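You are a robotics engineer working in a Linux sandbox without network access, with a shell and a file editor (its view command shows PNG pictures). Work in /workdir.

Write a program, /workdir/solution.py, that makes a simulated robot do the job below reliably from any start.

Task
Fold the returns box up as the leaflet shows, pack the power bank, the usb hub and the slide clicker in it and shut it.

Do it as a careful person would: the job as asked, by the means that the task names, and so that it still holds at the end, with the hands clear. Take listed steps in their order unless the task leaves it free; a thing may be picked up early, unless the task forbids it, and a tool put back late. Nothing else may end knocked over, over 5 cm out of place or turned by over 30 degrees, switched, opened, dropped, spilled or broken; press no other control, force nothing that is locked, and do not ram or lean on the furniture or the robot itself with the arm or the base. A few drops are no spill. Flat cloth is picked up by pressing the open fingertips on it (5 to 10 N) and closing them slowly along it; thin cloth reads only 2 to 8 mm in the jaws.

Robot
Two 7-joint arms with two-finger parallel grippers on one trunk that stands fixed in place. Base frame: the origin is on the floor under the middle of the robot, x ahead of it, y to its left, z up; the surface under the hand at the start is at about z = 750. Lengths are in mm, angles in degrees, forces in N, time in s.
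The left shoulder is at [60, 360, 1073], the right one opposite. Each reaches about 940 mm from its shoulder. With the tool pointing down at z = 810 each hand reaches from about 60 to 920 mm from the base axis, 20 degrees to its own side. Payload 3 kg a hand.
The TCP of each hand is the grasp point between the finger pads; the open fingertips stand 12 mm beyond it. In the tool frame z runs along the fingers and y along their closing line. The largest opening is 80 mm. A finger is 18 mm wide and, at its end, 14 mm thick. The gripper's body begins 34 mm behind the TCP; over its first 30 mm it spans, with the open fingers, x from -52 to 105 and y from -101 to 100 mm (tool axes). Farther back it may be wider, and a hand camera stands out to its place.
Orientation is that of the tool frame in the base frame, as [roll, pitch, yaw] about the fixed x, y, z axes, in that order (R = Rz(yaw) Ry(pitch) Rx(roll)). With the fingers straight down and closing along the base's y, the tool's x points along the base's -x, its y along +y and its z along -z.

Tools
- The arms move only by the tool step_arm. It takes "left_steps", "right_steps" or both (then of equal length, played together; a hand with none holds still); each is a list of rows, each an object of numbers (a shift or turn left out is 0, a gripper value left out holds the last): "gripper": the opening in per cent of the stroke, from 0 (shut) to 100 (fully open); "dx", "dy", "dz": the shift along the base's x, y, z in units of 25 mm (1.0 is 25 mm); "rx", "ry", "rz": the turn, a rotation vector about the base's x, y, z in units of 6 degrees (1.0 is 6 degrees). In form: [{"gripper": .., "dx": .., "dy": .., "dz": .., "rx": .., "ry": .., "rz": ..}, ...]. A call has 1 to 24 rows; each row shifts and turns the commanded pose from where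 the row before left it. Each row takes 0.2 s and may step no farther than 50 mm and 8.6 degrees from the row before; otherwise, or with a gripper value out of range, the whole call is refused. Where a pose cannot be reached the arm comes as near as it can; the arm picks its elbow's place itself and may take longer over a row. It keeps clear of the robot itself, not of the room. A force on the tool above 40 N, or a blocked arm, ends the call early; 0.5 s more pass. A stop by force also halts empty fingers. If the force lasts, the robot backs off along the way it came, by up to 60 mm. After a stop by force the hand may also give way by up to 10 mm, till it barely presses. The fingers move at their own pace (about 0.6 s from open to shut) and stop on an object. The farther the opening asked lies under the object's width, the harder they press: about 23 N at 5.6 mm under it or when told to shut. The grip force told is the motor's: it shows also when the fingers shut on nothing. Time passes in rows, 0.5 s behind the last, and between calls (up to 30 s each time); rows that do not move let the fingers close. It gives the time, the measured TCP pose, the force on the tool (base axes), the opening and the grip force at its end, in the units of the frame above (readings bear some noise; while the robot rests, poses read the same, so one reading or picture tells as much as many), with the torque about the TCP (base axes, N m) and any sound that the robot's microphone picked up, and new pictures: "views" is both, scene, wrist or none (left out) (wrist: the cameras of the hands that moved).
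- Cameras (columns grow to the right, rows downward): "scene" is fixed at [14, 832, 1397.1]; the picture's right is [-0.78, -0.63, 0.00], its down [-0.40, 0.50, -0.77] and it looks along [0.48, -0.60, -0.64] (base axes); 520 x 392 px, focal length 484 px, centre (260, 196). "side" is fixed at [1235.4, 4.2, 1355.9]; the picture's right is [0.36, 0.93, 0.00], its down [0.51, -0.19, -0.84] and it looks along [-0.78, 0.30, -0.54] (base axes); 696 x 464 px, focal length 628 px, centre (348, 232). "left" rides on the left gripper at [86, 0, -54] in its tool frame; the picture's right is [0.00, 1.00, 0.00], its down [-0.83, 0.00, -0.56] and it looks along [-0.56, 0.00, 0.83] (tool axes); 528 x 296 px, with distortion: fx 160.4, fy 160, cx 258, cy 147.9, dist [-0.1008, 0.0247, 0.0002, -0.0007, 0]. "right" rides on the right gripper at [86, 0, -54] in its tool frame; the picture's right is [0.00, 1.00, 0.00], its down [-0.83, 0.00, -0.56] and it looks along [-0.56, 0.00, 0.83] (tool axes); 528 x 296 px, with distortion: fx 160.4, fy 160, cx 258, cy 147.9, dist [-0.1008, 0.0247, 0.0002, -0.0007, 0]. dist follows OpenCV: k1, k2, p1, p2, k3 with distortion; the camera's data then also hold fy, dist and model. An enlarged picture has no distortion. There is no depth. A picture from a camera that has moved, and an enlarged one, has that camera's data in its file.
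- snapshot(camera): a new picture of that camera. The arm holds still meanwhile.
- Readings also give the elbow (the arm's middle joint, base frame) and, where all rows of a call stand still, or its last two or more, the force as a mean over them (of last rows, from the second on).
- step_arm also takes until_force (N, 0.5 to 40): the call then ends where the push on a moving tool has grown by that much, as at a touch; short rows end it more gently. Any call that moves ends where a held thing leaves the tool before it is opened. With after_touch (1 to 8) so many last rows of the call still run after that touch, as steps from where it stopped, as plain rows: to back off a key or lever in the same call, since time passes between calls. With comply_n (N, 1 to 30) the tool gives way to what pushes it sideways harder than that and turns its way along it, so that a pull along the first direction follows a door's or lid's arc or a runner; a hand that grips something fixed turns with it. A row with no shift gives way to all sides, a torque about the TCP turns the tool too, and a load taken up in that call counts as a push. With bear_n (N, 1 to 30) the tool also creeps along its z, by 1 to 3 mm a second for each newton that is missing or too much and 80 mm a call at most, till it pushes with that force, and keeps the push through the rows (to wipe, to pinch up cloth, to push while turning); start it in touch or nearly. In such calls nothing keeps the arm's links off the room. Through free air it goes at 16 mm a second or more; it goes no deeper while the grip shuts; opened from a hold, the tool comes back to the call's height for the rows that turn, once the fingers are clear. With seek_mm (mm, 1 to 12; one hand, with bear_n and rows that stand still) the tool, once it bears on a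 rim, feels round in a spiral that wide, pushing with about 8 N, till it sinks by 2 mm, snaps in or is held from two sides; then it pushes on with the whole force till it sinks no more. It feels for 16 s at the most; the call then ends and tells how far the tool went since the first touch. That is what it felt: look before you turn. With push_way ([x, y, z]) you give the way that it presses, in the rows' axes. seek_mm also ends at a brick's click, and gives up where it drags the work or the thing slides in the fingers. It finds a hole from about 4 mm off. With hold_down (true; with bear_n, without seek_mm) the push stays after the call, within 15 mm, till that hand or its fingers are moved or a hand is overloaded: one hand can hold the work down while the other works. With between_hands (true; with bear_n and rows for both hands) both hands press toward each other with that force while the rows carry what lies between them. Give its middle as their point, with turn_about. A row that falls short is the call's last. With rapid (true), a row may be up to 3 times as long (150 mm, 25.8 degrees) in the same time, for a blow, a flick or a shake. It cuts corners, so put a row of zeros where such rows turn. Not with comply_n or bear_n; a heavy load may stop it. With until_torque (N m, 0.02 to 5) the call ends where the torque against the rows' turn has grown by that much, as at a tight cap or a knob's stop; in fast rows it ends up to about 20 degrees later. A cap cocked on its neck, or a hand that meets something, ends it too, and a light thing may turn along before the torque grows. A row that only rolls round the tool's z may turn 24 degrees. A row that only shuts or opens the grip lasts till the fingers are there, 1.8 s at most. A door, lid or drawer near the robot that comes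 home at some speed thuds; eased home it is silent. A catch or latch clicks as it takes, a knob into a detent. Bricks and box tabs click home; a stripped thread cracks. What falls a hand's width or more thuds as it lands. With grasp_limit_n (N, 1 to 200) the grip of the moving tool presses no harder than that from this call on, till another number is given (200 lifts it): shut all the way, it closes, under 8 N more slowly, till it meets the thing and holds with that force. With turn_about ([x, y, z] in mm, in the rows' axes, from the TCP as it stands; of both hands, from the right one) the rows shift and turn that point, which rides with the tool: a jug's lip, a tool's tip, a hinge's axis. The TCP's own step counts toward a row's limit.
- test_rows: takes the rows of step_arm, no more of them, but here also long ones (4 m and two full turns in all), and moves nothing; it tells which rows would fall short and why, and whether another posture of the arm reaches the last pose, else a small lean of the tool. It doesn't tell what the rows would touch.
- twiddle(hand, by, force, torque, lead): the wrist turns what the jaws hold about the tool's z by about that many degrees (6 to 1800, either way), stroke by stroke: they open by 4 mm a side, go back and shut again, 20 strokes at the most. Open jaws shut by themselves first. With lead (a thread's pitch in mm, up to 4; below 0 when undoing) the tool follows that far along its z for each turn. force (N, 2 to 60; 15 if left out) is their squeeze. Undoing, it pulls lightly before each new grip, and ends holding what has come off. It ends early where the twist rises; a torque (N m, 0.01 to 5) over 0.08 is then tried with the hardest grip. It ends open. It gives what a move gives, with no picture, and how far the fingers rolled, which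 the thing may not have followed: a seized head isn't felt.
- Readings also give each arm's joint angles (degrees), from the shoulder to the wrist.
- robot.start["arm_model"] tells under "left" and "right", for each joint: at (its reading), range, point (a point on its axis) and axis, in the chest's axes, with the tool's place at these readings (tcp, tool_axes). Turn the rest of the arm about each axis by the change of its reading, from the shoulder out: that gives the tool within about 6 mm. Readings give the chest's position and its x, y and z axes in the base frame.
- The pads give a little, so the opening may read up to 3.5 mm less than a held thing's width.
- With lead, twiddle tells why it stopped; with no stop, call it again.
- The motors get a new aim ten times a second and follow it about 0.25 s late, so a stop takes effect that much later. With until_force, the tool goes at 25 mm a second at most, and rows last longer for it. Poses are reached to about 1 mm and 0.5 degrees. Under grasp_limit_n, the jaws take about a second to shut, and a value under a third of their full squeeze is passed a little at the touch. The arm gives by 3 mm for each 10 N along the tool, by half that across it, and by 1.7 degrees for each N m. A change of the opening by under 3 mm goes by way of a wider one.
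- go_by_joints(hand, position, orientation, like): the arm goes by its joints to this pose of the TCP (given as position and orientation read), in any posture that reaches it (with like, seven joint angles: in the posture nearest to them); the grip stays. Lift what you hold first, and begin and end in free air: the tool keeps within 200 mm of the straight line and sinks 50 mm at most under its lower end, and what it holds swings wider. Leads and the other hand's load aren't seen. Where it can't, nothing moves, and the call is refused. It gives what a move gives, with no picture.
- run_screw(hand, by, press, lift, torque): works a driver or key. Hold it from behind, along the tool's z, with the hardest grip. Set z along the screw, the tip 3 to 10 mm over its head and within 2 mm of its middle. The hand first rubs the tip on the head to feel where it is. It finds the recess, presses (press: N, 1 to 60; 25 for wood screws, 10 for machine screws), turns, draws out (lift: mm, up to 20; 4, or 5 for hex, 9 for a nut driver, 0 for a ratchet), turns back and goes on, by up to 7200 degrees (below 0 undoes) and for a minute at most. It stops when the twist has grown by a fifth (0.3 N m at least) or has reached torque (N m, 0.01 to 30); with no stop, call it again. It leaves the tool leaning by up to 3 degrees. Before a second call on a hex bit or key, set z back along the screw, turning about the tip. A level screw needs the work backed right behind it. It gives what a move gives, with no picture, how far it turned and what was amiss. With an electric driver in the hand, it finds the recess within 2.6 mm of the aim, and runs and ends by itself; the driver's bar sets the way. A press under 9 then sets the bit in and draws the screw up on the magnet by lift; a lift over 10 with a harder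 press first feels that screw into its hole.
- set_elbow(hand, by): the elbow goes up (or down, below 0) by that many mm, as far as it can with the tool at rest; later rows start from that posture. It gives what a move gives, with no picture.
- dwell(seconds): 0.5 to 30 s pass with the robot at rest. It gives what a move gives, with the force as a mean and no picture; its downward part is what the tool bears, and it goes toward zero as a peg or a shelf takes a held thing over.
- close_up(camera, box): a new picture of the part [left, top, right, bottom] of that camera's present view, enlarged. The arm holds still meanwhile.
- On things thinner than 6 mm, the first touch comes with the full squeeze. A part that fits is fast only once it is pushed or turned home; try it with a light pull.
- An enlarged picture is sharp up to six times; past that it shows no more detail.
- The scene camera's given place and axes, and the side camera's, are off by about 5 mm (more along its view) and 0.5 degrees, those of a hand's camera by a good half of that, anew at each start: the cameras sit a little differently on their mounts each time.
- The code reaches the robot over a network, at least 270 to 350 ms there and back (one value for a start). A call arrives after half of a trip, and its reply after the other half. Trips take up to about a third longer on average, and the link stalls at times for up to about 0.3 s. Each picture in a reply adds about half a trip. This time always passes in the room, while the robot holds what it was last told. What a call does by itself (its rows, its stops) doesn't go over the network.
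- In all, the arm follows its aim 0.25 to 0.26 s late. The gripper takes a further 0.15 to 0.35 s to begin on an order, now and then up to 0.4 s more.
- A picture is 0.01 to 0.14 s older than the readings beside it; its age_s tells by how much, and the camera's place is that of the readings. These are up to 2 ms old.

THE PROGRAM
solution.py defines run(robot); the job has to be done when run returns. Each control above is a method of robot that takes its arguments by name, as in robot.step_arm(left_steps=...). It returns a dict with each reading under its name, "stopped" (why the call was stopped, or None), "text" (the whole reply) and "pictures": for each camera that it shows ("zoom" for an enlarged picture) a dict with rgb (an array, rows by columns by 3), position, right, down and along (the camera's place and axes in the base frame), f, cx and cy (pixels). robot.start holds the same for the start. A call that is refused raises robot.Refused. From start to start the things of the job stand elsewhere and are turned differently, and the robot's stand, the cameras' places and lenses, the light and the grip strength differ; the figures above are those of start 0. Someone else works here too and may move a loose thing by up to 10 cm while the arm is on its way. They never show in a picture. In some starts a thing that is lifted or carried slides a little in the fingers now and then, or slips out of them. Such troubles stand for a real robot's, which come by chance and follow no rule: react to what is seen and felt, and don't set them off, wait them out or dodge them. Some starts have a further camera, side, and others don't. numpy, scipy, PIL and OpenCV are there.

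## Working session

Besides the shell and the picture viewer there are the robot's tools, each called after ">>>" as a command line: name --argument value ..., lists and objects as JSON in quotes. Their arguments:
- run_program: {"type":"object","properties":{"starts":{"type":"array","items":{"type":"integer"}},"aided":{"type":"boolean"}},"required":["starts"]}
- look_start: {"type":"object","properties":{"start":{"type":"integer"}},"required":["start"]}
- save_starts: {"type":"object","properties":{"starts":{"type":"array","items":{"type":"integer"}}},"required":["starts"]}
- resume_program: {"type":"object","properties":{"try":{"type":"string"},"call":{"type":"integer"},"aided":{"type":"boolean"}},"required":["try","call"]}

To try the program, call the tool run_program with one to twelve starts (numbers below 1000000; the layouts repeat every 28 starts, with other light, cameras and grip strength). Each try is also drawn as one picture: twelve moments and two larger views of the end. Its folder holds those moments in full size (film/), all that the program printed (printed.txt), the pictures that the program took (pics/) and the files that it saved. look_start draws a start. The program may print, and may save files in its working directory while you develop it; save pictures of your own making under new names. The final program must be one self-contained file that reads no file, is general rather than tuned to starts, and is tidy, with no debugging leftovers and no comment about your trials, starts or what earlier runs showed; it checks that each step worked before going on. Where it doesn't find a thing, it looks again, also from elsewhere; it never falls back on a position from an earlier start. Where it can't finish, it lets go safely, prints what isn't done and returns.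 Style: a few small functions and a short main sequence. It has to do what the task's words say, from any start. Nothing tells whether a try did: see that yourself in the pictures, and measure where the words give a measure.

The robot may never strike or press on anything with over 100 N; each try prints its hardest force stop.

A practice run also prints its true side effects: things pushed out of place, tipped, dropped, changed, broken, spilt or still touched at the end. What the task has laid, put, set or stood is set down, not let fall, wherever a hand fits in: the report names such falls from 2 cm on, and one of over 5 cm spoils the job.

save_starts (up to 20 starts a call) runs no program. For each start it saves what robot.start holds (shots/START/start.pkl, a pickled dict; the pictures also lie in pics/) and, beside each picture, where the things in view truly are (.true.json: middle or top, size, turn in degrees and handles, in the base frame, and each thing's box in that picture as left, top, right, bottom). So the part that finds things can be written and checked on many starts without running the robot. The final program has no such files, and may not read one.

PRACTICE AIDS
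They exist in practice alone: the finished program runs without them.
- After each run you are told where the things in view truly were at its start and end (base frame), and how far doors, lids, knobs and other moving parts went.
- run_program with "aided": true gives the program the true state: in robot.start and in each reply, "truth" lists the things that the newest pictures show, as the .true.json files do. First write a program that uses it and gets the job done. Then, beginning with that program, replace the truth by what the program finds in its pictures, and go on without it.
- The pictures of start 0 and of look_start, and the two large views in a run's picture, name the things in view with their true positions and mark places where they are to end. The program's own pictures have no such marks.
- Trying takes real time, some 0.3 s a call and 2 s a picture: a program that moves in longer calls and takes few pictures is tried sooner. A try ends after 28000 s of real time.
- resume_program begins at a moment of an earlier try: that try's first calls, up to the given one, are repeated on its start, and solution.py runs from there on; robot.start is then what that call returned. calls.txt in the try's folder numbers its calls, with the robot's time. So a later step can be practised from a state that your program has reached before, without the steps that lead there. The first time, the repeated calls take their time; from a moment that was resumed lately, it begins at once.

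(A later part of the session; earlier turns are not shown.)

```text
slide_blank: stopped in row 11 (left hand): the force on the tool passed its limit at 40 N (the readings are from after the stop);
The box is folded up, packed and shut.

start 2: the program ran to its end; ended at 1253 s after 479 calls; force stops 1, the hardest at 40 N; side effects: none; picture: runs/065_start2/film.png
truly, at the start (base frame, mm): returns box middle [494.0, 263.0, 751.0], turned 41.0 degrees; power bank middle [470.0, 12.0, 760.0], turned -127.0 degrees; returns box inside top [492.0, 264.0, 753.0], turned 41.0 degrees; usb hub middle [455.0, -183.0, 759.0], turned 176.0 degrees; slide clicker middle [661.0, -34.0, 760.0], turned 14.0 degrees; returns box back wall middle [427.0, 341.0, 751.0], turned to -0.0 degrees (shut 90.0, open 0.0); returns box left back ear middle [331.0, 257.0, 751.0], turned to 0.0 degrees (shut 90.0, open 0.0); returns box left side middle [397.0, 180.0, 751.0], turned to 0.0 degrees (shut 90.0, open 0.0); returns box right back ear middle [524.0, 423.0, 751.0], turned to 0.0 degrees (shut 90.0, open 0.0); returns box right side middle [590.0, 346.0, 751.0], turned to 0.0 degrees (shut 90.0, open 0.0); returns box lid middle [364.0, 414.0, 751.0], turned to -0.0 degrees (shut 90.0, open 0.0); returns box front wall middle [560.0, 185.0, 751.0], turned to -0.0 degrees (shut 90.0, open 0.0); returns box left lid wing middle [273.0, 341.0, 751.0], turned to 0.0 degrees (shut 90.0, open 0.0); returns box wall top middle [579.0, 163.0, 751.0], turned to -0.0 degrees (shut 90.0, open 0.0); returns box right lid wing middle [450.0, 492.0, 751.0], turned to 0.0 degrees (shut 90.0, open 0.0); returns box left front ear middle [464.0, 102.0, 751.0],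 turned to -0.0 degrees (shut 90.0, open 0.0)
truly, at the end (base frame, mm): returns box middle [442.0, 0.0, 751.0], turned -90.0 degrees; power bank middle [442.0, 65.0, 763.0], turned 90.0 degrees; returns box inside top [444.0, 0.0, 753.0], turned -90.0 degrees; usb hub middle [445.0, 3.0, 762.0], turned 180.0 degrees; slide clicker middle [444.0, -53.0, 763.0], turned -91.0 degrees; returns box right lid wing middle [445.0, -97.0, 783.0], turned to 87.9 degrees (shut 90.0, open 0.0); returns box right side middle [442.0, -101.0, 777.0], turned to 89.4 degrees (shut 90.0, open 0.0); returns box right front ear middle [368.0, -71.0, 777.0], turned to 89.6 degrees (shut 90.0, open 0.0); returns box right back ear middle [515.0, -73.0, 777.0], turned to 89.5 degrees (shut 90.0, open 0.0); returns box lid middle [449.0, 0.0, 802.0], turned to 92.0 degrees (shut 90.0, open 0.0); returns box wall top middle [369.0, 1.0, 803.0], turned to 86.1 degrees (shut 90.0, open 0.0); returns box lid flap middle [382.0, 1.0, 781.0], turned to 101.3 degrees (shut 90.0, open 0.0); returns box inner wall middle [373.0, 1.0, 778.0], turned to 93.0 degrees (shut 90.0, open 0.0); returns box front wall middle [366.0, 1.0, 777.0], turned to 89.4 degrees (shut 90.0, open 0.0); returns box back wall middle [520.0, 0.0, 777.0], turned to 88.2 degrees (shut 90.0, open 0.0)
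truly, parts that move: returns box back wall turns from 90 (shut) to 0 (open) degrees: -0 at the start, -1.3 to 88.2 on the way, 88.2 at the end; returns box left back ear turns from 90 (shut) to 0 (open) degrees: 0 at the start, -42.3 to 151.4 on the way, 90 at the end; returns box left side turns from 90 (shut) to 0 (open) degrees: 0 at the start, 0 to 150.1 on the way, 89.8 at the end; returns box right back ear turns from 90 (shut) to 0 (open) degrees: 0 at the start, -47.4 to 151.1 on the way, 89.5 at the end; returns box right side turns from 90 (shut) to 0 (open) degrees: 0 at the start, 0 to 151.4 on the way, 89.4 at the end; returns box lid turns from 90 (shut) to 0 (open) degrees: -0 at the start, -0.2 to 92 on the way, 92 at the end; returns box front wall turns from 90 (shut) to 0 (open) degrees: -0 at the start, -2.1 to 90.5 on the way, 89.4 at the end; returns box left lid wing turns from 90 (shut) to 0 (open) degrees: 0 at the start, 0 to 105.6 on the way, 87.9 at the end
slide_blank: stopped in row 9 (left hand): the force on the tool passed its limit at 40 N (the readings are from after the stop); 
The box is folded up, packed and shut.

start 3: the program ran to its end; ended at 1348 s after 502 calls; force stops 0; side effects: none; picture: runs/065_start3/film.png
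truly, at the start (base frame, mm): returns box middle [518.0, 137.0, 751.0], turned -8.0 degrees; power bank middle [324.0, -186.0, 760.0], turned -174.0 degrees; returns box inside top [518.0, 139.0, 753.0], turned -8.0 degrees; usb hub middle [484.0, -183.0, 759.0], turned 43.0 degrees; slide clicker middle [394.0, -232.0, 760.0], turned -12.0 degrees; returns box back wall middle [533.0, 239.0, 751.0], turned to -0.0 degrees (shut 90.0, open 0.0); returns box right back ear middle [658.0, 220.0, 751.0], turned to 0.0 degrees (shut 90.0, open 0.0); returns box lid middle [547.0, 335.0, 751.0], turned to 0.0 degrees (shut 90.0, open 0.0); returns box right side middle [644.0, 119.0, 751.0], turned to 0.0 degrees (shut 90.0, open 0.0); returns box left back ear middle [407.0, 257.0, 751.0], turned to 0.0 degrees (shut 90.0, open 0.0); returns box right lid wing middle [663.0, 321.0, 751.0], turned to 0.0 degrees (shut 90.0, open 0.0); returns box inner wall middle [495.0, -20.0, 751.0], turned to -0.0 degrees (shut 90.0, open 0.0); returns box left side middle [392.0, 156.0, 751.0], turned to 0.0 degrees (shut 90.0, open 0.0); returns box left lid wing middle [432.0, 355.0, 751.0], turned to 0.0 degrees (shut 90.0, open 0.0); returns box front wall middle [503.0, 36.0, 751.0], turned to -0.0 degrees (shut 90.0, open 0.0); leaflet middle [844.0, 226.0, 883.0], turned -109.0 degrees
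truly, at the end (base frame, mm): returns box middle [424.0, 1.0, 751.0], turned -90.0 degrees; power bank middle [426.0, 65.0, 763.0], turned 90.0 degrees; returns box inside top [426.0, 1.0, 753.0], turned -90.0 degrees; usb hub middle [427.0, 7.0, 762.0], turned 0.0 degrees; slide clicker middle [427.0, -50.0, 763.0], turned -90.0 degrees; returns box right lid wing middle [426.0, -97.0, 783.0], turned to 87.9 degrees (shut 90.0, open 0.0); returns box right side middle [425.0, -101.0, 777.0], turned to 89.7 degrees (shut 90.0, open 0.0); returns box right back ear middle [498.0, -72.0, 777.0], turned to 90.0 degrees (shut 90.0, open 0.0); returns box right front ear middle [351.0, -72.0, 777.0], turned to 89.6 degrees (shut 90.0, open 0.0); returns box lid middle [429.0, 1.0, 803.0], turned to 89.4 degrees (shut 90.0, open 0.0); returns box wall top middle [351.0, 0.0, 803.0], turned to 85.2 degrees (shut 90.0, open 0.0); returns box lid flap middle [362.0, 0.0, 782.0], turned to 103.3 degrees (shut 90.0, open 0.0); returns box back wall middle [501.0, 1.0, 777.0], turned to 90.5 degrees (shut 90.0, open 0.0)
truly, parts that move: returns box back wall turns from 90 (shut) to 0 (open) degrees: -0 at the start, -1.4 to 90.5 on the way, 90.5 at the end; returns box right back ear turns from 90 (shut) to 0 (open) degrees: 0 at the start, -40.4 to 150.4 on the way, 90 at the end; returns box lid turns from 90 (shut) to 0 (open) degrees: 0 at the start, -1.1 to 89.4 on the way, 89.4 at the end; returns box right side turns from 90 (shut) to 0 (open) degrees: 0 at the start, 0 to 149.6 on the way, 89.7 at the end; returns box left back ear turns from 90 (shut) to 0 (open) degrees: 0 at the start, -47.9 to 151.5 on the way, 90 at the end; returns box right lid wing turns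 from 90 (shut) to 0 (open) degrees: 0 at the start, -0.1 to 104.3 on the way, 87.9 at the end; returns box inner wall turns from 90 (shut) to 0 (open) degrees: -0 at the start, -0 to 111.6 on the way, 93.9 at the end; returns box left side turns from 90 (shut) to 0 (open) degrees: 0 at the start, 0 to 151.6 on the way, 89.4 at the end
roll_front: stopped in row 9 (right hand): the held thing left the tool; the commanded pose is now the measured one
The box is folded up, packed and shut.

start 4: the program ran to its end; ended at 1266 s after 463 calls; force stops 0; side effects: none; picture: runs/065_start4/film.png
truly, at the start (base frame, mm): returns box middle [618.0, 61.0, 751.0], turned 24.0 degrees; power bank middle [510.0, -283.0, 760.0], turned -46.0 degrees; returns box inside top [617.0, 63.0, 753.0], turned 24.0 degrees; usb hub middle [641.0, -220.0, 759.0], turned -70.0 degrees; slide clicker middle [742.0, -223.0, 760.0], turned -49.0 degrees; returns box back wall middle [577.0, 155.0, 751.0], turned to -0.0 degrees (shut 90.0, open 0.0); returns box left back ear middle [461.0, 103.0, 751.0], turned to 0.0 degrees (shut 90.0, open 0.0); returns box left side middle [502.0, 10.0, 751.0], turned to 0.0 degrees (shut 90.0, open 0.0); returns box lid middle [538.0, 243.0, 751.0], turned to -0.0 degrees (shut 90.0, open 0.0); returns box left lid wing middle [430.0, 200.0, 751.0], turned to 0.0 degrees (shut 90.0, open 0.0); returns box right back ear middle [694.0, 205.0, 751.0], turned to 0.0 degrees (shut 90.0, open 0.0); returns box front wall middle [659.0, -33.0, 751.0], turned to -0.0 degrees (shut 90.0, open 0.0); returns box lid flap middle [501.0, 328.0, 751.0], turned to -0.0 degrees (shut 90.0, open 0.0); returns box right lid wing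 middle [643.0, 293.0, 751.0], turned to 0.0 degrees (shut 90.0, open 0.0); returns box left front ear middle [543.0, -84.0, 751.0], turned to -0.0 degrees (shut 90.0, open 0.0); returns box right side middle [735.0, 112.0, 751.0], turned to 0.0 degrees (shut 90.0, open 0.0)
truly, at the end (base frame, mm): returns box middle [543.0, 2.0, 751.0], turned -90.0 degrees; power bank middle [548.0, 72.0, 763.0], turned -90.0 degrees; returns box inside top [545.0, 2.0, 753.0], turned -90.0 degrees; usb hub middle [546.0, 11.0, 762.0], turned -180.0 degrees; slide clicker middle [547.0, -49.0, 763.0], turned -89.0 degrees; returns box right lid wing middle [545.0, -96.0, 783.0], turned to 87.9 degrees (shut 90.0, open 0.0); returns box right side middle [544.0, -100.0, 777.0], turned to 89.7 degrees (shut 90.0, open 0.0); returns box right front ear middle [470.0, -71.0, 777.0], turned to 89.6 degrees (shut 90.0, open 0.0); returns box wall top middle [469.0, 1.0, 803.0], turned to 86.8 degrees (shut 90.0, open 0.0); returns box lid middle [547.0, 2.0, 803.0], turned to 89.2 degrees (shut 90.0, open 0.0); returns box right back ear middle [617.0, -71.0, 777.0], turned to 90.0 degrees (shut 90.0, open 0.0); returns box lid flap middle [481.0, 1.0, 783.0], turned to 103.3 degrees (shut 90.0, open 0.0); returns box inner wall middle [473.0, 1.0, 778.0], turned to 92.4 degrees (shut 90.0, open 0.0); returns box front wall middle [466.0, 1.0, 777.0], turned to 89.4 degrees (shut 90.0, open 0.0)
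truly, parts that move: returns box back wall turns from 90 (shut) to 0 (open) degrees: -0 at the start, -1.3 to 44.8 on the way, 43.6 at the end; returns box left back ear turns from 90 (shut) to 0 (open) degrees: 0 at the start, -35 to 151.6 on the way, 90 at the end; returns box left side turns from 90 (shut) to 0 (open) degrees: 0 at the start, 0 to 148.3 on the way, 89.7 at the end; returns box lid turns from 90 (shut) to 0 (open) degrees: -0 at the start, -0.4 to 89.2 on the way, 89.2 at the end; returns box left lid wing turns from 90 (shut) to 0 (open) degrees: 0 at the start, 0 to 105.1 on the way, 87.9 at the end; returns box right back ear turns from 90 (shut) to 0 (open) degrees: 0 at the start, -40.9 to 150.4 on the way, 90 at the end; returns box front wall turns from 90 (shut) to 0 (open) degrees: -0 at the start, -1.9 to 90.5 on the way, 89.4 at the end; returns box lid flap turns from 90 (shut) to 0 (open) degrees: -0 at the start, -0 to 172 on the way, 103.3 at the end
The box is folded up, packed and shut.

start 5: the program ran to its end; ended at 1398 s after 532 calls; force stops 0; side effects: none; picture: runs/065_start5/film.png
truly, at the start (base frame, mm): returns box middle [496.0, 156.0, 751.0], turned -24.0 degrees; power bank middle [696.0, -86.0, 760.0], turned 152.0 degrees; returns box inside top [497.0, 157.0, 753.0], turned -24.0 degrees; usb hub middle [595.0, -101.0, 759.0], turned 83.0 degrees; slide clicker middle [754.0, -217.0, 760.0], turned -44.0 degrees; returns box back wall middle [537.0, 249.0, 751.0], turned to -0.0 degrees (shut 90.0, open 0.0); returns box right back ear middle [653.0, 198.0, 751.0], turned to 0.0 degrees (shut 90.0, open 0.0); returns box lid middle [576.0, 338.0, 751.0], turned to 0.0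 degrees (shut 90.0, open 0.0); returns box right lid wing middle [684.0, 294.0, 751.0], turned to 0.0 degrees (shut 90.0, open 0.0); leaflet middle [849.0, 226.0, 883.0], turned -106.0 degrees; returns box right side middle [612.0, 104.0, 751.0], turned to 0.0 degrees (shut 90.0, open 0.0); returns box lid flap middle [614.0, 423.0, 751.0], turned to 0.0 degrees (shut 90.0, open 0.0); returns box left back ear middle [421.0, 300.0, 751.0], turned to 0.0 degrees (shut 90.0, open 0.0); returns box left lid wing middle [471.0, 388.0, 751.0], turned to 0.0 degrees (shut 90.0, open 0.0); returns box left side middle [380.0, 207.0, 751.0], turned to 0.0 degrees (shut 90.0, open 0.0); returns box front wall middle [455.0, 62.0, 751.0], turned to -0.0 degrees (shut 90.0, open 0.0)
truly, at the end (base frame, mm): returns box middle [441.0, 0.0, 751.0], turned -90.0 degrees; power bank middle [441.0, 68.0, 763.0], turned 90.0 degrees; returns box inside top [443.0, 0.0, 753.0], turned -90.0 degrees; usb hub middle [443.0, 7.0, 762.0], turned -1.0 degrees; slide clicker middle [451.0, -53.0, 763.0], turned -91.0 degrees; returns box right lid wing middle [442.0, -97.0, 781.0], turned to 88.0 degrees (shut 90.0, open 0.0); returns box right side middle [440.0, -101.0, 777.0], turned to 89.9 degrees (shut 90.0, open 0.0); returns box right back ear middle [514.0, -73.0, 777.0], turned to 90.0 degrees (shut 90.0, open 0.0); returns box right front ear middle [367.0, -71.0, 777.0], turned to 89.6 degrees (shut 90.0, open 0.0); returns box lid middle [445.0, 0.0, 801.0], turned to 91.0 degrees (shut 90.0, open 0.0); returns box wall top middle [367.0, 1.0, 803.0], turned to 85.1 degrees (shut 90.0, open 0.0); returns box lid flap middle [379.0, 1.0, 778.0], turned to 101.1 degrees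 (shut 90.0, open 0.0); returns box inner wall middle [371.0, 1.0, 778.0], turned to 94.0 degrees (shut 90.0, open 0.0); returns box back wall middle [517.0, 0.0, 777.0], turned to 90.5 degrees (shut 90.0, open 0.0); returns box front wall middle [364.0, 1.0, 777.0], turned to 89.5 degrees (shut 90.0, open 0.0)
truly, parts that move: returns box back wall turns from 90 (shut) to 0 (open) degrees: -0 at the start, -1.2 to 90.5 on the way, 90.5 at the end; returns box right back ear turns from 90 (shut) to 0 (open) degrees: 0 at the start, -49.7 to 150.8 on the way, 90 at the end; returns box lid turns from 90 (shut) to 0 (open) degrees: 0 at the start, -0.1 to 91 on the way, 91 at the end; returns box right lid wing turns from 90 (shut) to 0 (open) degrees: 0 at the start, -0.1 to 104.4 on the way, 88 at the end; returns box right side turns from 90 (shut) to 0 (open) degrees: 0 at the start, 0 to 152.1 on the way, 89.9 at the end; returns box lid flap turns from 90 (shut) to 0 (open) degrees: 0 at the start, 0 to 168.4 on the way, 101.1 at the end; returns box left back ear turns from 90 (shut) to 0 (open) degrees: 0 at the start, -44.8 to 151.4 on the way, 90 at the end; returns box left lid wing turns from 90 (shut) to 0 (open) degrees: 0 at the start, 0 to 103.7 on the way, 87.9 at the end
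carry: stopped in row 8 (right hand): the held thing left the tool; the commanded pose is now the measured one
roll_front: stopped in row 9 (right hand): the held thing left the tool; the commanded pose is now the measured one
The box is folded up, packed and shut.

start 6: the program ran to its end; ended at 1408 s after 554 calls; force stops 2, the hardest at 40 N; side effects: none; picture: runs/065_start6/film.png
truly, at the start (base frame, mm): returns box middle [576.0, 181.0, 751.0], turned -21.0 degrees; power bank middle [845.0, -191.0, 760.0], turned -126.0 degrees; returns box inside top [576.0, 182.0, 753.0], turned -21.0 degrees; usb hub middle [501.0, -98.0, 759.0], turned -65.0 degrees; slide clicker middle [694.0, -152.0, 760.0], turned -65.0 degrees; returns box left back ear middle [494.0, 322.0, 751.0], turned to 0.0 degrees (shut 90.0, open 0.0); returns box left side middle [457.0, 227.0, 751.0], turned to 0.0 degrees (shut 90.0, open 0.0); returns box back wall middle [613.0, 276.0, 751.0], turned to -0.0 degrees (shut 90.0, open 0.0); returns box left lid wing middle [540.0, 412.0, 751.0], turned to 0.0 degrees (shut 90.0, open 0.0); returns box left front ear middle [420.0, 131.0, 751.0], turned to -0.0 degrees (shut 90.0, open 0.0); returns box lid middle [648.0, 367.0, 751.0], turned to 0.0 degrees (shut 90.0, open 0.0); returns box front wall middle [539.0, 85.0, 751.0], turned to -0.0 degrees (shut 90.0, open 0.0); returns box wall top middle [528.0, 59.0, 751.0], turned to -0.0 degrees (shut 90.0, open 0.0); returns box right back ear middle [731.0, 230.0, 751.0], turned to 0.0 degrees (shut 90.0, open 0.0); returns box right side middle [694.0, 135.0, 751.0], turned to 0.0 degrees (shut 90.0, open 0.0); returns box inner wall middle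 [518.0, 32.0, 751.0], turned to -0.0 degrees (shut 90.0, open 0.0)
truly, at the end (base frame, mm): returns box middle [536.0, 0.0, 751.0], turned -91.0 degrees; power bank middle [541.0, 70.0, 763.0], turned 89.0 degrees; returns box inside top [537.0, 0.0, 753.0], turned -91.0 degrees; usb hub middle [538.0, 8.0, 762.0], turned 179.0 degrees; slide clicker middle [537.0, -52.0, 763.0], turned -91.0 degrees; returns box right lid wing middle [536.0, -98.0, 784.0], turned to 87.8 degrees (shut 90.0, open 0.0); returns box right side middle [535.0, -102.0, 777.0], turned to 89.2 degrees (shut 90.0, open 0.0); returns box right front ear middle [461.0, -72.0, 777.0], turned to 89.6 degrees (shut 90.0, open 0.0); returns box wall top middle [462.0, 1.0, 803.0], turned to 84.7 degrees (shut 90.0, open 0.0); returns box lid middle [540.0, 0.0, 803.0], turned to 88.8 degrees (shut 90.0, open 0.0); returns box right back ear middle [608.0, -74.0, 777.0], turned to 90.1 degrees (shut 90.0, open 0.0); returns box lid flap middle [473.0, 1.0, 784.0], turned to 102.5 degrees (shut 90.0, open 0.0); returns box inner wall middle [466.0, 1.0, 778.0], turned to 94.5 degrees (shut 90.0, open 0.0); returns box front wall middle [459.0, 1.0, 777.0], turned to 89.5 degrees (shut 90.0, open 0.0)
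truly, parts that move: returns box left back ear turns from 90 (shut) to 0 (open) degrees: 0 at the start, -51.3 to 151.4 on the way, 90 at the end; returns box left side turns from 90 (shut) to 0 (open) degrees: 0 at the start, 0 to 152.5 on the way, 89.5 at the end; returns box back wall turns from 90 (shut) to 0 (open) degrees: -0 at the start, -1.1 to 45.5 on the way, 44.4 at the end; returns box left lid wing turns from 90 (shut) to 0 (open) degrees: 0 at the start, 0 to 99.9 on the way, 87.9 at the end; returns box left front ear turns from 90 (shut) to 0 (open) degrees: -0 at the start, -51.3 to 151.1 on the way, 89.6 at the end; returns box lid turns from 90 (shut) to 0 (open) degrees: 0 at the start, -0.3 to 88.8 on the way, 88.8 at the end; returns box front wall turns from 90 (shut) to 0 (open) degrees: -0 at the start, -0.3 to 90.5 on the way, 89.5 at the end; returns box wall top turns from 90 (shut) to 0 (open) degrees: -0 at the start, -0.3 to 97.6 on the way, 84.7 at the end
roll_front: stopped in row 7 (left hand): the force on the tool passed its limit at 40 N (the readings are from after the stop); t
roll_front: stopped in row 7 (left hand): the force on the tool passed its limit at 40 N (the readings are from after the stop); t
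The box is folded up, packed and shut.

start 10: the program ran to its end; ended at 1286 s after 475 calls; force stops 0; side effects: none; picture: runs/065_start10/film.png
truly, at the start (base frame, mm): returns box middle [512.0, 229.0, 751.0], turned -41.0 degrees; power bank middle [400.0, -45.0, 760.0], turned 42.0 degrees; returns box inside top [513.0, 230.0, 753.0], turned -41.0 degrees; usb hub middle [518.0, -87.0, 759.0], turned -111.0 degrees; slide clicker middle [661.0, -34.0, 760.0], turned 91.0 degrees; returns box back wall middle [579.0, 306.0, 751.0], turned to -0.0 degrees (shut 90.0, open 0.0); returns box lid middle [642.0, 380.0, 751.0], turned to 0.0 degrees (shut 90.0, open 0.0); returns box right back ear middle [675.0, 223.0, 751.0], turned to 0.0 degrees (shut 90.0, open 0.0); returns box right lid wing middle [733.0, 306.0, 751.0], turned to 0.0 degrees (shut 90.0, open 0.0); returns box left back ear middle [483.0, 389.0, 751.0], turned to 0.0 degrees (shut 90.0, open 0.0); returns box left lid wing middle [556.0, 458.0, 751.0], turned to 0.0 degrees (shut 90.0, open 0.0); returns box lid flap middle [703.0, 450.0, 751.0], turned to 0.0 degrees (shut 90.0, open 0.0); returns box right side middle [608.0, 146.0, 751.0], turned to 0.0 degrees (shut 90.0, open 0.0); returns box left side middle [416.0, 312.0, 751.0], turned to 0.0 degrees (shut 90.0, open 0.0); returns box front wall middle [445.0, 151.0, 751.0], turned to -0.0 degrees (shut 90.0, open 0.0); returns box right front ear middle [541.0, 68.0, 751.0], turned to -0.0 degrees (shut 90.0, open 0.0)
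truly, at the end (base frame, mm): returns box middle [434.0, 1.0, 751.0], turned -89.0 degrees; power bank middle [438.0, 65.0, 763.0], turned -89.0 degrees; returns box inside top [436.0, 1.0, 753.0], turned -89.0 degrees; usb hub middle [437.0, 4.0, 762.0], turned -179.0 degrees; slide clicker middle [440.0, -53.0, 763.0], turned 91.0 degrees; returns box right lid wing middle [439.0, -97.0, 783.0], turned to 87.9 degrees (shut 90.0, open 0.0); returns box right side middle [436.0, -101.0, 777.0], turned to 89.8 degrees (shut 90.0, open 0.0); returns box right front ear middle [362.0, -73.0, 777.0], turned to 89.6 degrees (shut 90.0, open 0.0); returns box right back ear middle [509.0, -71.0, 777.0], turned to 89.9 degrees (shut 90.0, open 0.0); returns box lid middle [440.0, 1.0, 802.0], turned to 91.3 degrees (shut 90.0, open 0.0); returns box wall top middle [361.0, -1.0, 803.0], turned to 85.6 degrees (shut 90.0, open 0.0); returns box lid flap middle [373.0, -1.0, 782.0], turned to 101.4 degrees (shut 90.0, open 0.0); returns box inner wall middle [365.0, -1.0, 778.0], turned to 93.5 degrees (shut 90.0, open 0.0)
truly, parts that move: returns box back wall turns from 90 (shut) to 0 (open) degrees: -0 at the start, -1.1 to 45.5 on the way, 43.9 at the end; returns box lid turns from 90 (shut) to 0 (open) degrees: 0 at the start, -0.1 to 91.3 on the way, 91.3 at the end; returns box right back ear turns from 90 (shut) to 0 (open) degrees: 0 at the start, -45 to 150.6 on the way, 89.9 at the end; returns box right lid wing turns from 90 (shut) to 0 (open) degrees: 0 at the start, -0.1 to 101.2 on the way, 87.9 at the end; returns box left back ear turns from 90 (shut) to 0 (open) degrees: 0 at the start, -48.8 to 151.2 on the way, 90 at the end; returns box left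 lid wing turns from 90 (shut) to 0 (open) degrees: 0 at the start, 0 to 103.2 on the way, 87.9 at the end; returns box lid flap turns from 90 (shut) to 0 (open) degrees: 0 at the start, 0 to 169 on the way, 101.4 at the end; returns box right side turns from 90 (shut) to 0 (open) degrees: 0 at the start, 0 to 150.8 on the way, 89.8 at the end
The box is folded up, packed and shut.

start 13: the program ran to its end; ended at 1210 s after 443 calls; force stops 0; side effects: none; picture: runs/065_start13/film.png
truly, at the start (base frame, mm): returns box middle [676.0, 99.0, 751.0], turned -15.0 degrees; power bank middle [585.0, -346.0, 760.0], turned 158.0 degrees; returns box inside top [676.0, 101.0, 753.0], turned -15.0 degrees; usb hub middle [566.0, -217.0, 759.0], turned -44.0 degrees; slide clicker middle [706.0, -378.0, 760.0], turned 62.0 degrees; returns box left side middle [553.0, 131.0, 751.0], turned to 0.0 degrees (shut 90.0, open 0.0); returns box left front ear middle [527.0, 32.0, 751.0], turned to -0.0 degrees (shut 90.0, open 0.0); returns box left back ear middle [578.0, 229.0, 751.0], turned to 0.0 degrees (shut 90.0, open 0.0); returns box front wall middle [650.0, 0.0, 751.0], turned to -0.0 degrees (shut 90.0, open 0.0); returns box back wall middle [701.0, 198.0, 751.0], turned to -0.0 degrees (shut 90.0, open 0.0); returns box wall top middle [643.0, -28.0, 751.0], turned to -0.0 degrees (shut 90.0, open 0.0); returns box left lid wing middle [614.0, 324.0, 751.0], turned to 0.0 degrees (shut 90.0, open 0.0); returns box inner wall middle [636.0, -55.0, 751.0], turned to -0.0 degrees (shut 90.0, open 0.0); returns box lid middle [726.0, 292.0, 751.0], turned to 0.0 degrees (shut 90.0, open 0.0); returns box right side middle [799.0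, 67.0, 751.0], turned to 0.0 degrees (shut 90.0, open 0.0); returns box right front ear middle [773.0, -32.0, 751.0], turned to -0.0 degrees (shut 90.0, open 0.0)
truly, at the end (base frame, mm): returns box middle [540.0, 1.0, 751.0], turned -91.0 degrees; power bank middle [545.0, 65.0, 763.0], turned 90.0 degrees; returns box inside top [541.0, 1.0, 753.0], turned -91.0 degrees; usb hub middle [543.0, 4.0, 762.0], turned 180.0 degrees; slide clicker middle [545.0, -50.0, 763.0], turned 90.0 degrees; returns box right lid wing middle [539.0, -97.0, 783.0], turned to 87.9 degrees (shut 90.0, open 0.0); returns box right side middle [538.0, -101.0, 777.0], turned to 89.8 degrees (shut 90.0, open 0.0); returns box right front ear middle [465.0, -70.0, 777.0], turned to 89.6 degrees (shut 90.0, open 0.0); returns box wall top middle [466.0, 2.0, 803.0], turned to 89.0 degrees (shut 90.0, open 0.0); returns box lid middle [544.0, 1.0, 803.0], turned to 89.2 degrees (shut 90.0, open 0.0); returns box right back ear middle [612.0, -73.0, 777.0], turned to 90.0 degrees (shut 90.0, open 0.0); returns box lid flap middle [476.0, 2.0, 782.0], turned to 98.5 degrees (shut 90.0, open 0.0); returns box inner wall middle [470.0, 2.0, 778.0], turned to 90.2 degrees (shut 90.0, open 0.0); returns box front wall middle [463.0, 2.0, 777.0], turned to 89.4 degrees (shut 90.0, open 0.0)
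truly, parts that move: returns box left side turns from 90 (shut) to 0 (open) degrees: 0 at the start, 0 to 148.6 on the way, 89.8 at the end; returns box left front ear turns from 90 (shut) to 0 (open) degrees: -0 at the start, -36.2 to 151.5 on the way, 89.6 at the end; returns box left back ear turns from 90 (shut) to 0 (open) degrees: 0 at the start, -36.1 to 151 on the way, 90 at the end; returns box front wall turns from 90 (shut) to 0 (open) degrees: -0 at the start, -1.1 to 90.5 on the way, 89.4 at the end; returns box back wall turns from 90 (shut) to 0 (open) degrees: -0 at the start, -1 to 45.6 on the way, 43.4 at the end; returns box wall top turns from 90 (shut) to 0 (open) degrees: -0 at the start, -0.2 to 98.2 on the way, 89 at the end; returns box left lid wing turns from 90 (shut) to 0 (open) degrees: 0 at the start, 0 to 101.5 on the way, 87.9 at the end; returns box inner wall turns from 90 (shut) to 0 (open) degrees: -0 at the start, -0 to 108.4 on the way, 90.2 at the end
The box is folded up, packed and shut.

start 14: the program ran to its end; ended at 1223 s after 439 calls; force stops 0; side effects: none; picture: runs/065_start14/film.png
truly, at the start (base frame, mm): returns box middle [505.0, 108.0, 751.0], turned 11.0 degrees; power bank middle [454.0, -147.0, 760.0], turned -142.0 degrees; returns box inside top [505.0, 110.0, 753.0], turned 11.0 degrees; usb hub middle [564.0, -146.0, 759.0], turned 77.0 degrees; slide clicker middle [574.0, -302.0, 760.0], turned -94.0 degrees; returns box right side middle [630.0, 133.0, 751.0], turned to 0.0 degrees (shut 90.0, open 0.0); returns box right back ear middle [610.0, 233.0, 751.0], turned to 0.0 degrees (shut 90.0, open 0.0); returns box right front ear middle [650.0, 32.0, 751.0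], turned to -0.0 degrees (shut 90.0, open 0.0); leaflet middle [941.0, 175.0, 883.0], turned -97.0 degrees; returns box right lid wing middle [580.0, 329.0, 751.0], turned to 0.0 degrees (shut 90.0, open 0.0); returns box back wall middle [485.0, 208.0, 751.0], turned to -0.0 degrees (shut 90.0, open 0.0); returns box front wall middle [525.0, 8.0, 751.0], turned to -0.0 degrees (shut 90.0, open 0.0); returns box lid middle [466.0, 303.0, 751.0], turned to -0.0 degrees (shut 90.0, open 0.0); returns box wall top middle [531.0, -21.0, 751.0], turned to -0.0 degrees (shut 90.0, open 0.0); returns box inner wall middle [537.0, -48.0, 751.0], turned to -0.0 degrees (shut 90.0, open 0.0); returns box left side middle [381.0, 83.0, 751.0], turned to -0.0 degrees (shut 90.0, open 0.0)
truly, at the end (base frame, mm): returns box middle [490.0, 0.0, 751.0], turned -90.0 degrees; power bank middle [494.0, 63.0, 763.0], turned 90.0 degrees; returns box inside top [491.0, 0.0, 753.0], turned -90.0 degrees; usb hub middle [495.0, 6.0, 762.0], turned 0.0 degrees; slide clicker middle [495.0, -52.0, 763.0], turned -90.0 degrees; returns box right lid wing middle [491.0, -98.0, 783.0], turned to 87.9 degrees (shut 90.0, open 0.0); returns box right side middle [490.0, -102.0, 777.0], turned to 89.5 degrees (shut 90.0, open 0.0); returns box right front ear middle [417.0, -73.0, 777.0], turned to 89.6 degrees (shut 90.0, open 0.0); returns box right back ear middle [563.0, -73.0, 777.0], turned to 90.0 degrees (shut 90.0, open 0.0); returns box wall top middle [416.0, 0.0, 803.0], turned to 86.5 degrees (shut 90.0, open 0.0); returns box lid middle [494.0, 0.0, 803.0], turned to 89.3 degrees (shut 90.0, open 0.0); returns box lid flap middle [427.0, 0.0, 782.0], turned to 102.0 degrees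 (shut 90.0, open 0.0); returns box inner wall middle [420.0, 0.0, 778.0], turned to 92.7 degrees (shut 90.0, open 0.0); returns box front wall middle [413.0, 0.0, 777.0], turned to 89.4 degrees (shut 90.0, open 0.0)
truly, parts that move: returns box right side turns from 90 (shut) to 0 (open) degrees: 0 at the start, 0 to 149.3 on the way, 89.5 at the end; returns box right back ear turns from 90 (shut) to 0 (open) degrees: 0 at the start, -39.3 to 150.8 on the way, 90 at the end; returns box right front ear turns from 90 (shut) to 0 (open) degrees: -0 at the start, -39.4 to 151.1 on the way, 89.6 at the end; returns box right lid wing turns from 90 (shut) to 0 (open) degrees: 0 at the start, -0.1 to 100.1 on the way, 87.9 at the end; returns box back wall turns from 90 (shut) to 0 (open) degrees: -0 at the start, -1 to 45.4 on the way, 44 at the end; returns box front wall turns from 90 (shut) to 0 (open) degrees: -0 at the start, -1.5 to 90.5 on the way, 89.4 at the end; returns box lid turns from 90 (shut) to 0 (open) degrees: -0 at the start, -0.1 to 89.3 on the way, 89.3 at the end; returns box wall top turns from 90 (shut) to 0 (open) degrees: -0 at the start, -0.2 to 97.7 on the way, 86.5 at the end
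The box is folded up, packed and shut.

start 15: the program ran to its end; ended at 1333 s after 526 calls; force stops 0; side effects: none; picture: runs/065_start15/film.png
truly, at the start (base frame, mm): returns box middle [534.0, 132.0, 751.0], turned 2.0 degrees; power bank middle [392.0, -56.0, 760.0], turned 47.0 degrees; returns box inside top [533.0, 134.0, 753.0], turned 2.0 degrees; usb hub middle [561.0, -175.0, 759.0], turned -104.0 degrees; slide clicker middle [703.0, -123.0, 760.0], turned -35.0 degrees; returns box right lid wing middle [642.0, 339.0, 751.0], turned to 0.0 degrees (shut 90.0, open 0.0); returns box lid middle [526.0, 331.0, 751.0], turned to 0.0 degrees (shut 90.0, open 0.0); returns box back wall middle [530.0, 234.0, 751.0], turned to -0.0 degrees (shut 90.0, open 0.0); returns box right back ear middle [656.0, 239.0, 751.0], turned to 0.0 degrees (shut 90.0, open 0.0); returns box lid flap middle [522.0, 423.0, 751.0], turned to 0.0 degrees (shut 90.0, open 0.0); leaflet middle [814.0, 188.0, 883.0], turned -95.0 degrees; returns box inner wall middle [540.0, -28.0, 751.0], turned to -0.0 degrees (shut 90.0, open 0.0); returns box right side middle [661.0, 137.0, 751.0], turned to 0.0 degrees (shut 90.0, open 0.0); returns box wall top middle [539.0, 1.0, 751.0], turned to -0.0 degrees (shut 90.0, open 0.0); returns box left lid wing middle [409.0, 330.0, 751.0], turned to 0.0 degrees (shut 90.0, open 0.0); returns box left back ear middle [403.0, 229.0, 751.0], turned to 0.0 degrees (shut 90.0, open 0.0)
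truly, at the end (base frame, mm): returns box middle [439.0, 3.0, 751.0], turned -89.0 degrees; power bank middle [440.0, 65.0, 763.0], turned -88.0 degrees; returns box inside top [440.0, 3.0, 753.0], turned -89.0 degrees; usb hub middle [445.0, 8.0, 762.0], turned -178.0 degrees; slide clicker middle [444.0, -50.0, 763.0], turned -88.0 degrees; returns box right lid wing middle [443.0, -95.0, 782.0], turned to 87.9 degrees (shut 90.0, open 0.0); returns box right side middle [441.0, -99.0, 777.0], turned to 89.7 degrees (shut 90.0, open 0.0); returns box right front ear middle [367.0, -71.0, 777.0], turned to 89.6 degrees (shut 90.0, open 0.0); returns box right back ear middle [513.0, -69.0, 777.0], turned to 90.0 degrees (shut 90.0, open 0.0); returns box lid middle [443.0, 3.0, 801.0], turned to 90.7 degrees (shut 90.0, open 0.0); returns box wall top middle [365.0, 1.0, 803.0], turned to 85.1 degrees (shut 90.0, open 0.0); returns box lid flap middle [376.0, 1.0, 779.0], turned to 101.5 degrees (shut 90.0, open 0.0); returns box inner wall middle [369.0, 1.0, 778.0], turned to 94.1 degrees (shut 90.0, open 0.0); returns box front wall middle [362.0, 1.0, 777.0], turned to 89.5 degrees (shut 90.0, open 0.0)
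truly, parts that move: returns box right lid wing turns from 90 (shut) to 0 (open) degrees: 0 at the start, -0.1 to 102 on the way, 87.9 at the end; returns box lid turns from 90 (shut) to 0 (open) degrees: 0 at the start, -0.1 to 90.7 on the way, 90.7 at the end; returns box back wall turns from 90 (shut) to 0 (open) degrees: -0 at the start, -0.7 to 45.5 on the way, 43.7 at the end; returns box right back ear turns from 90 (shut) to 0 (open) degrees: 0 at the start, -46.9 to 150.9 on the way, 90 at the end; returns box lid flap turns from 90 (shut) to 0 (open) degrees: 0 at the start, 0 to 169 on the way, 101.5 at the end; returns box inner wall turns from 90 (shut) to 0 (open) degrees: -0 at the start, -0 to 112 on the way, 94.1 at the end; returns box right side turns from 90 (shut) to 0 (open) degrees: 0 at the start, 0 to 151.3 on the way, 89.7 at the end; returns box wall top turns from 90 (shut) to 0 (open) degrees: -0 at the start, -0.3 to 98.1 on the way, 85.1 at the end
roll_front: stopped in row 9 (right hand): the held thing left the tool; the commanded pose is now the measured one
raise_flap: stopped in row 15 (right hand): the held thing left the tool; the commanded pose is now the measured one
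The box is folded up, packed and shut.
```

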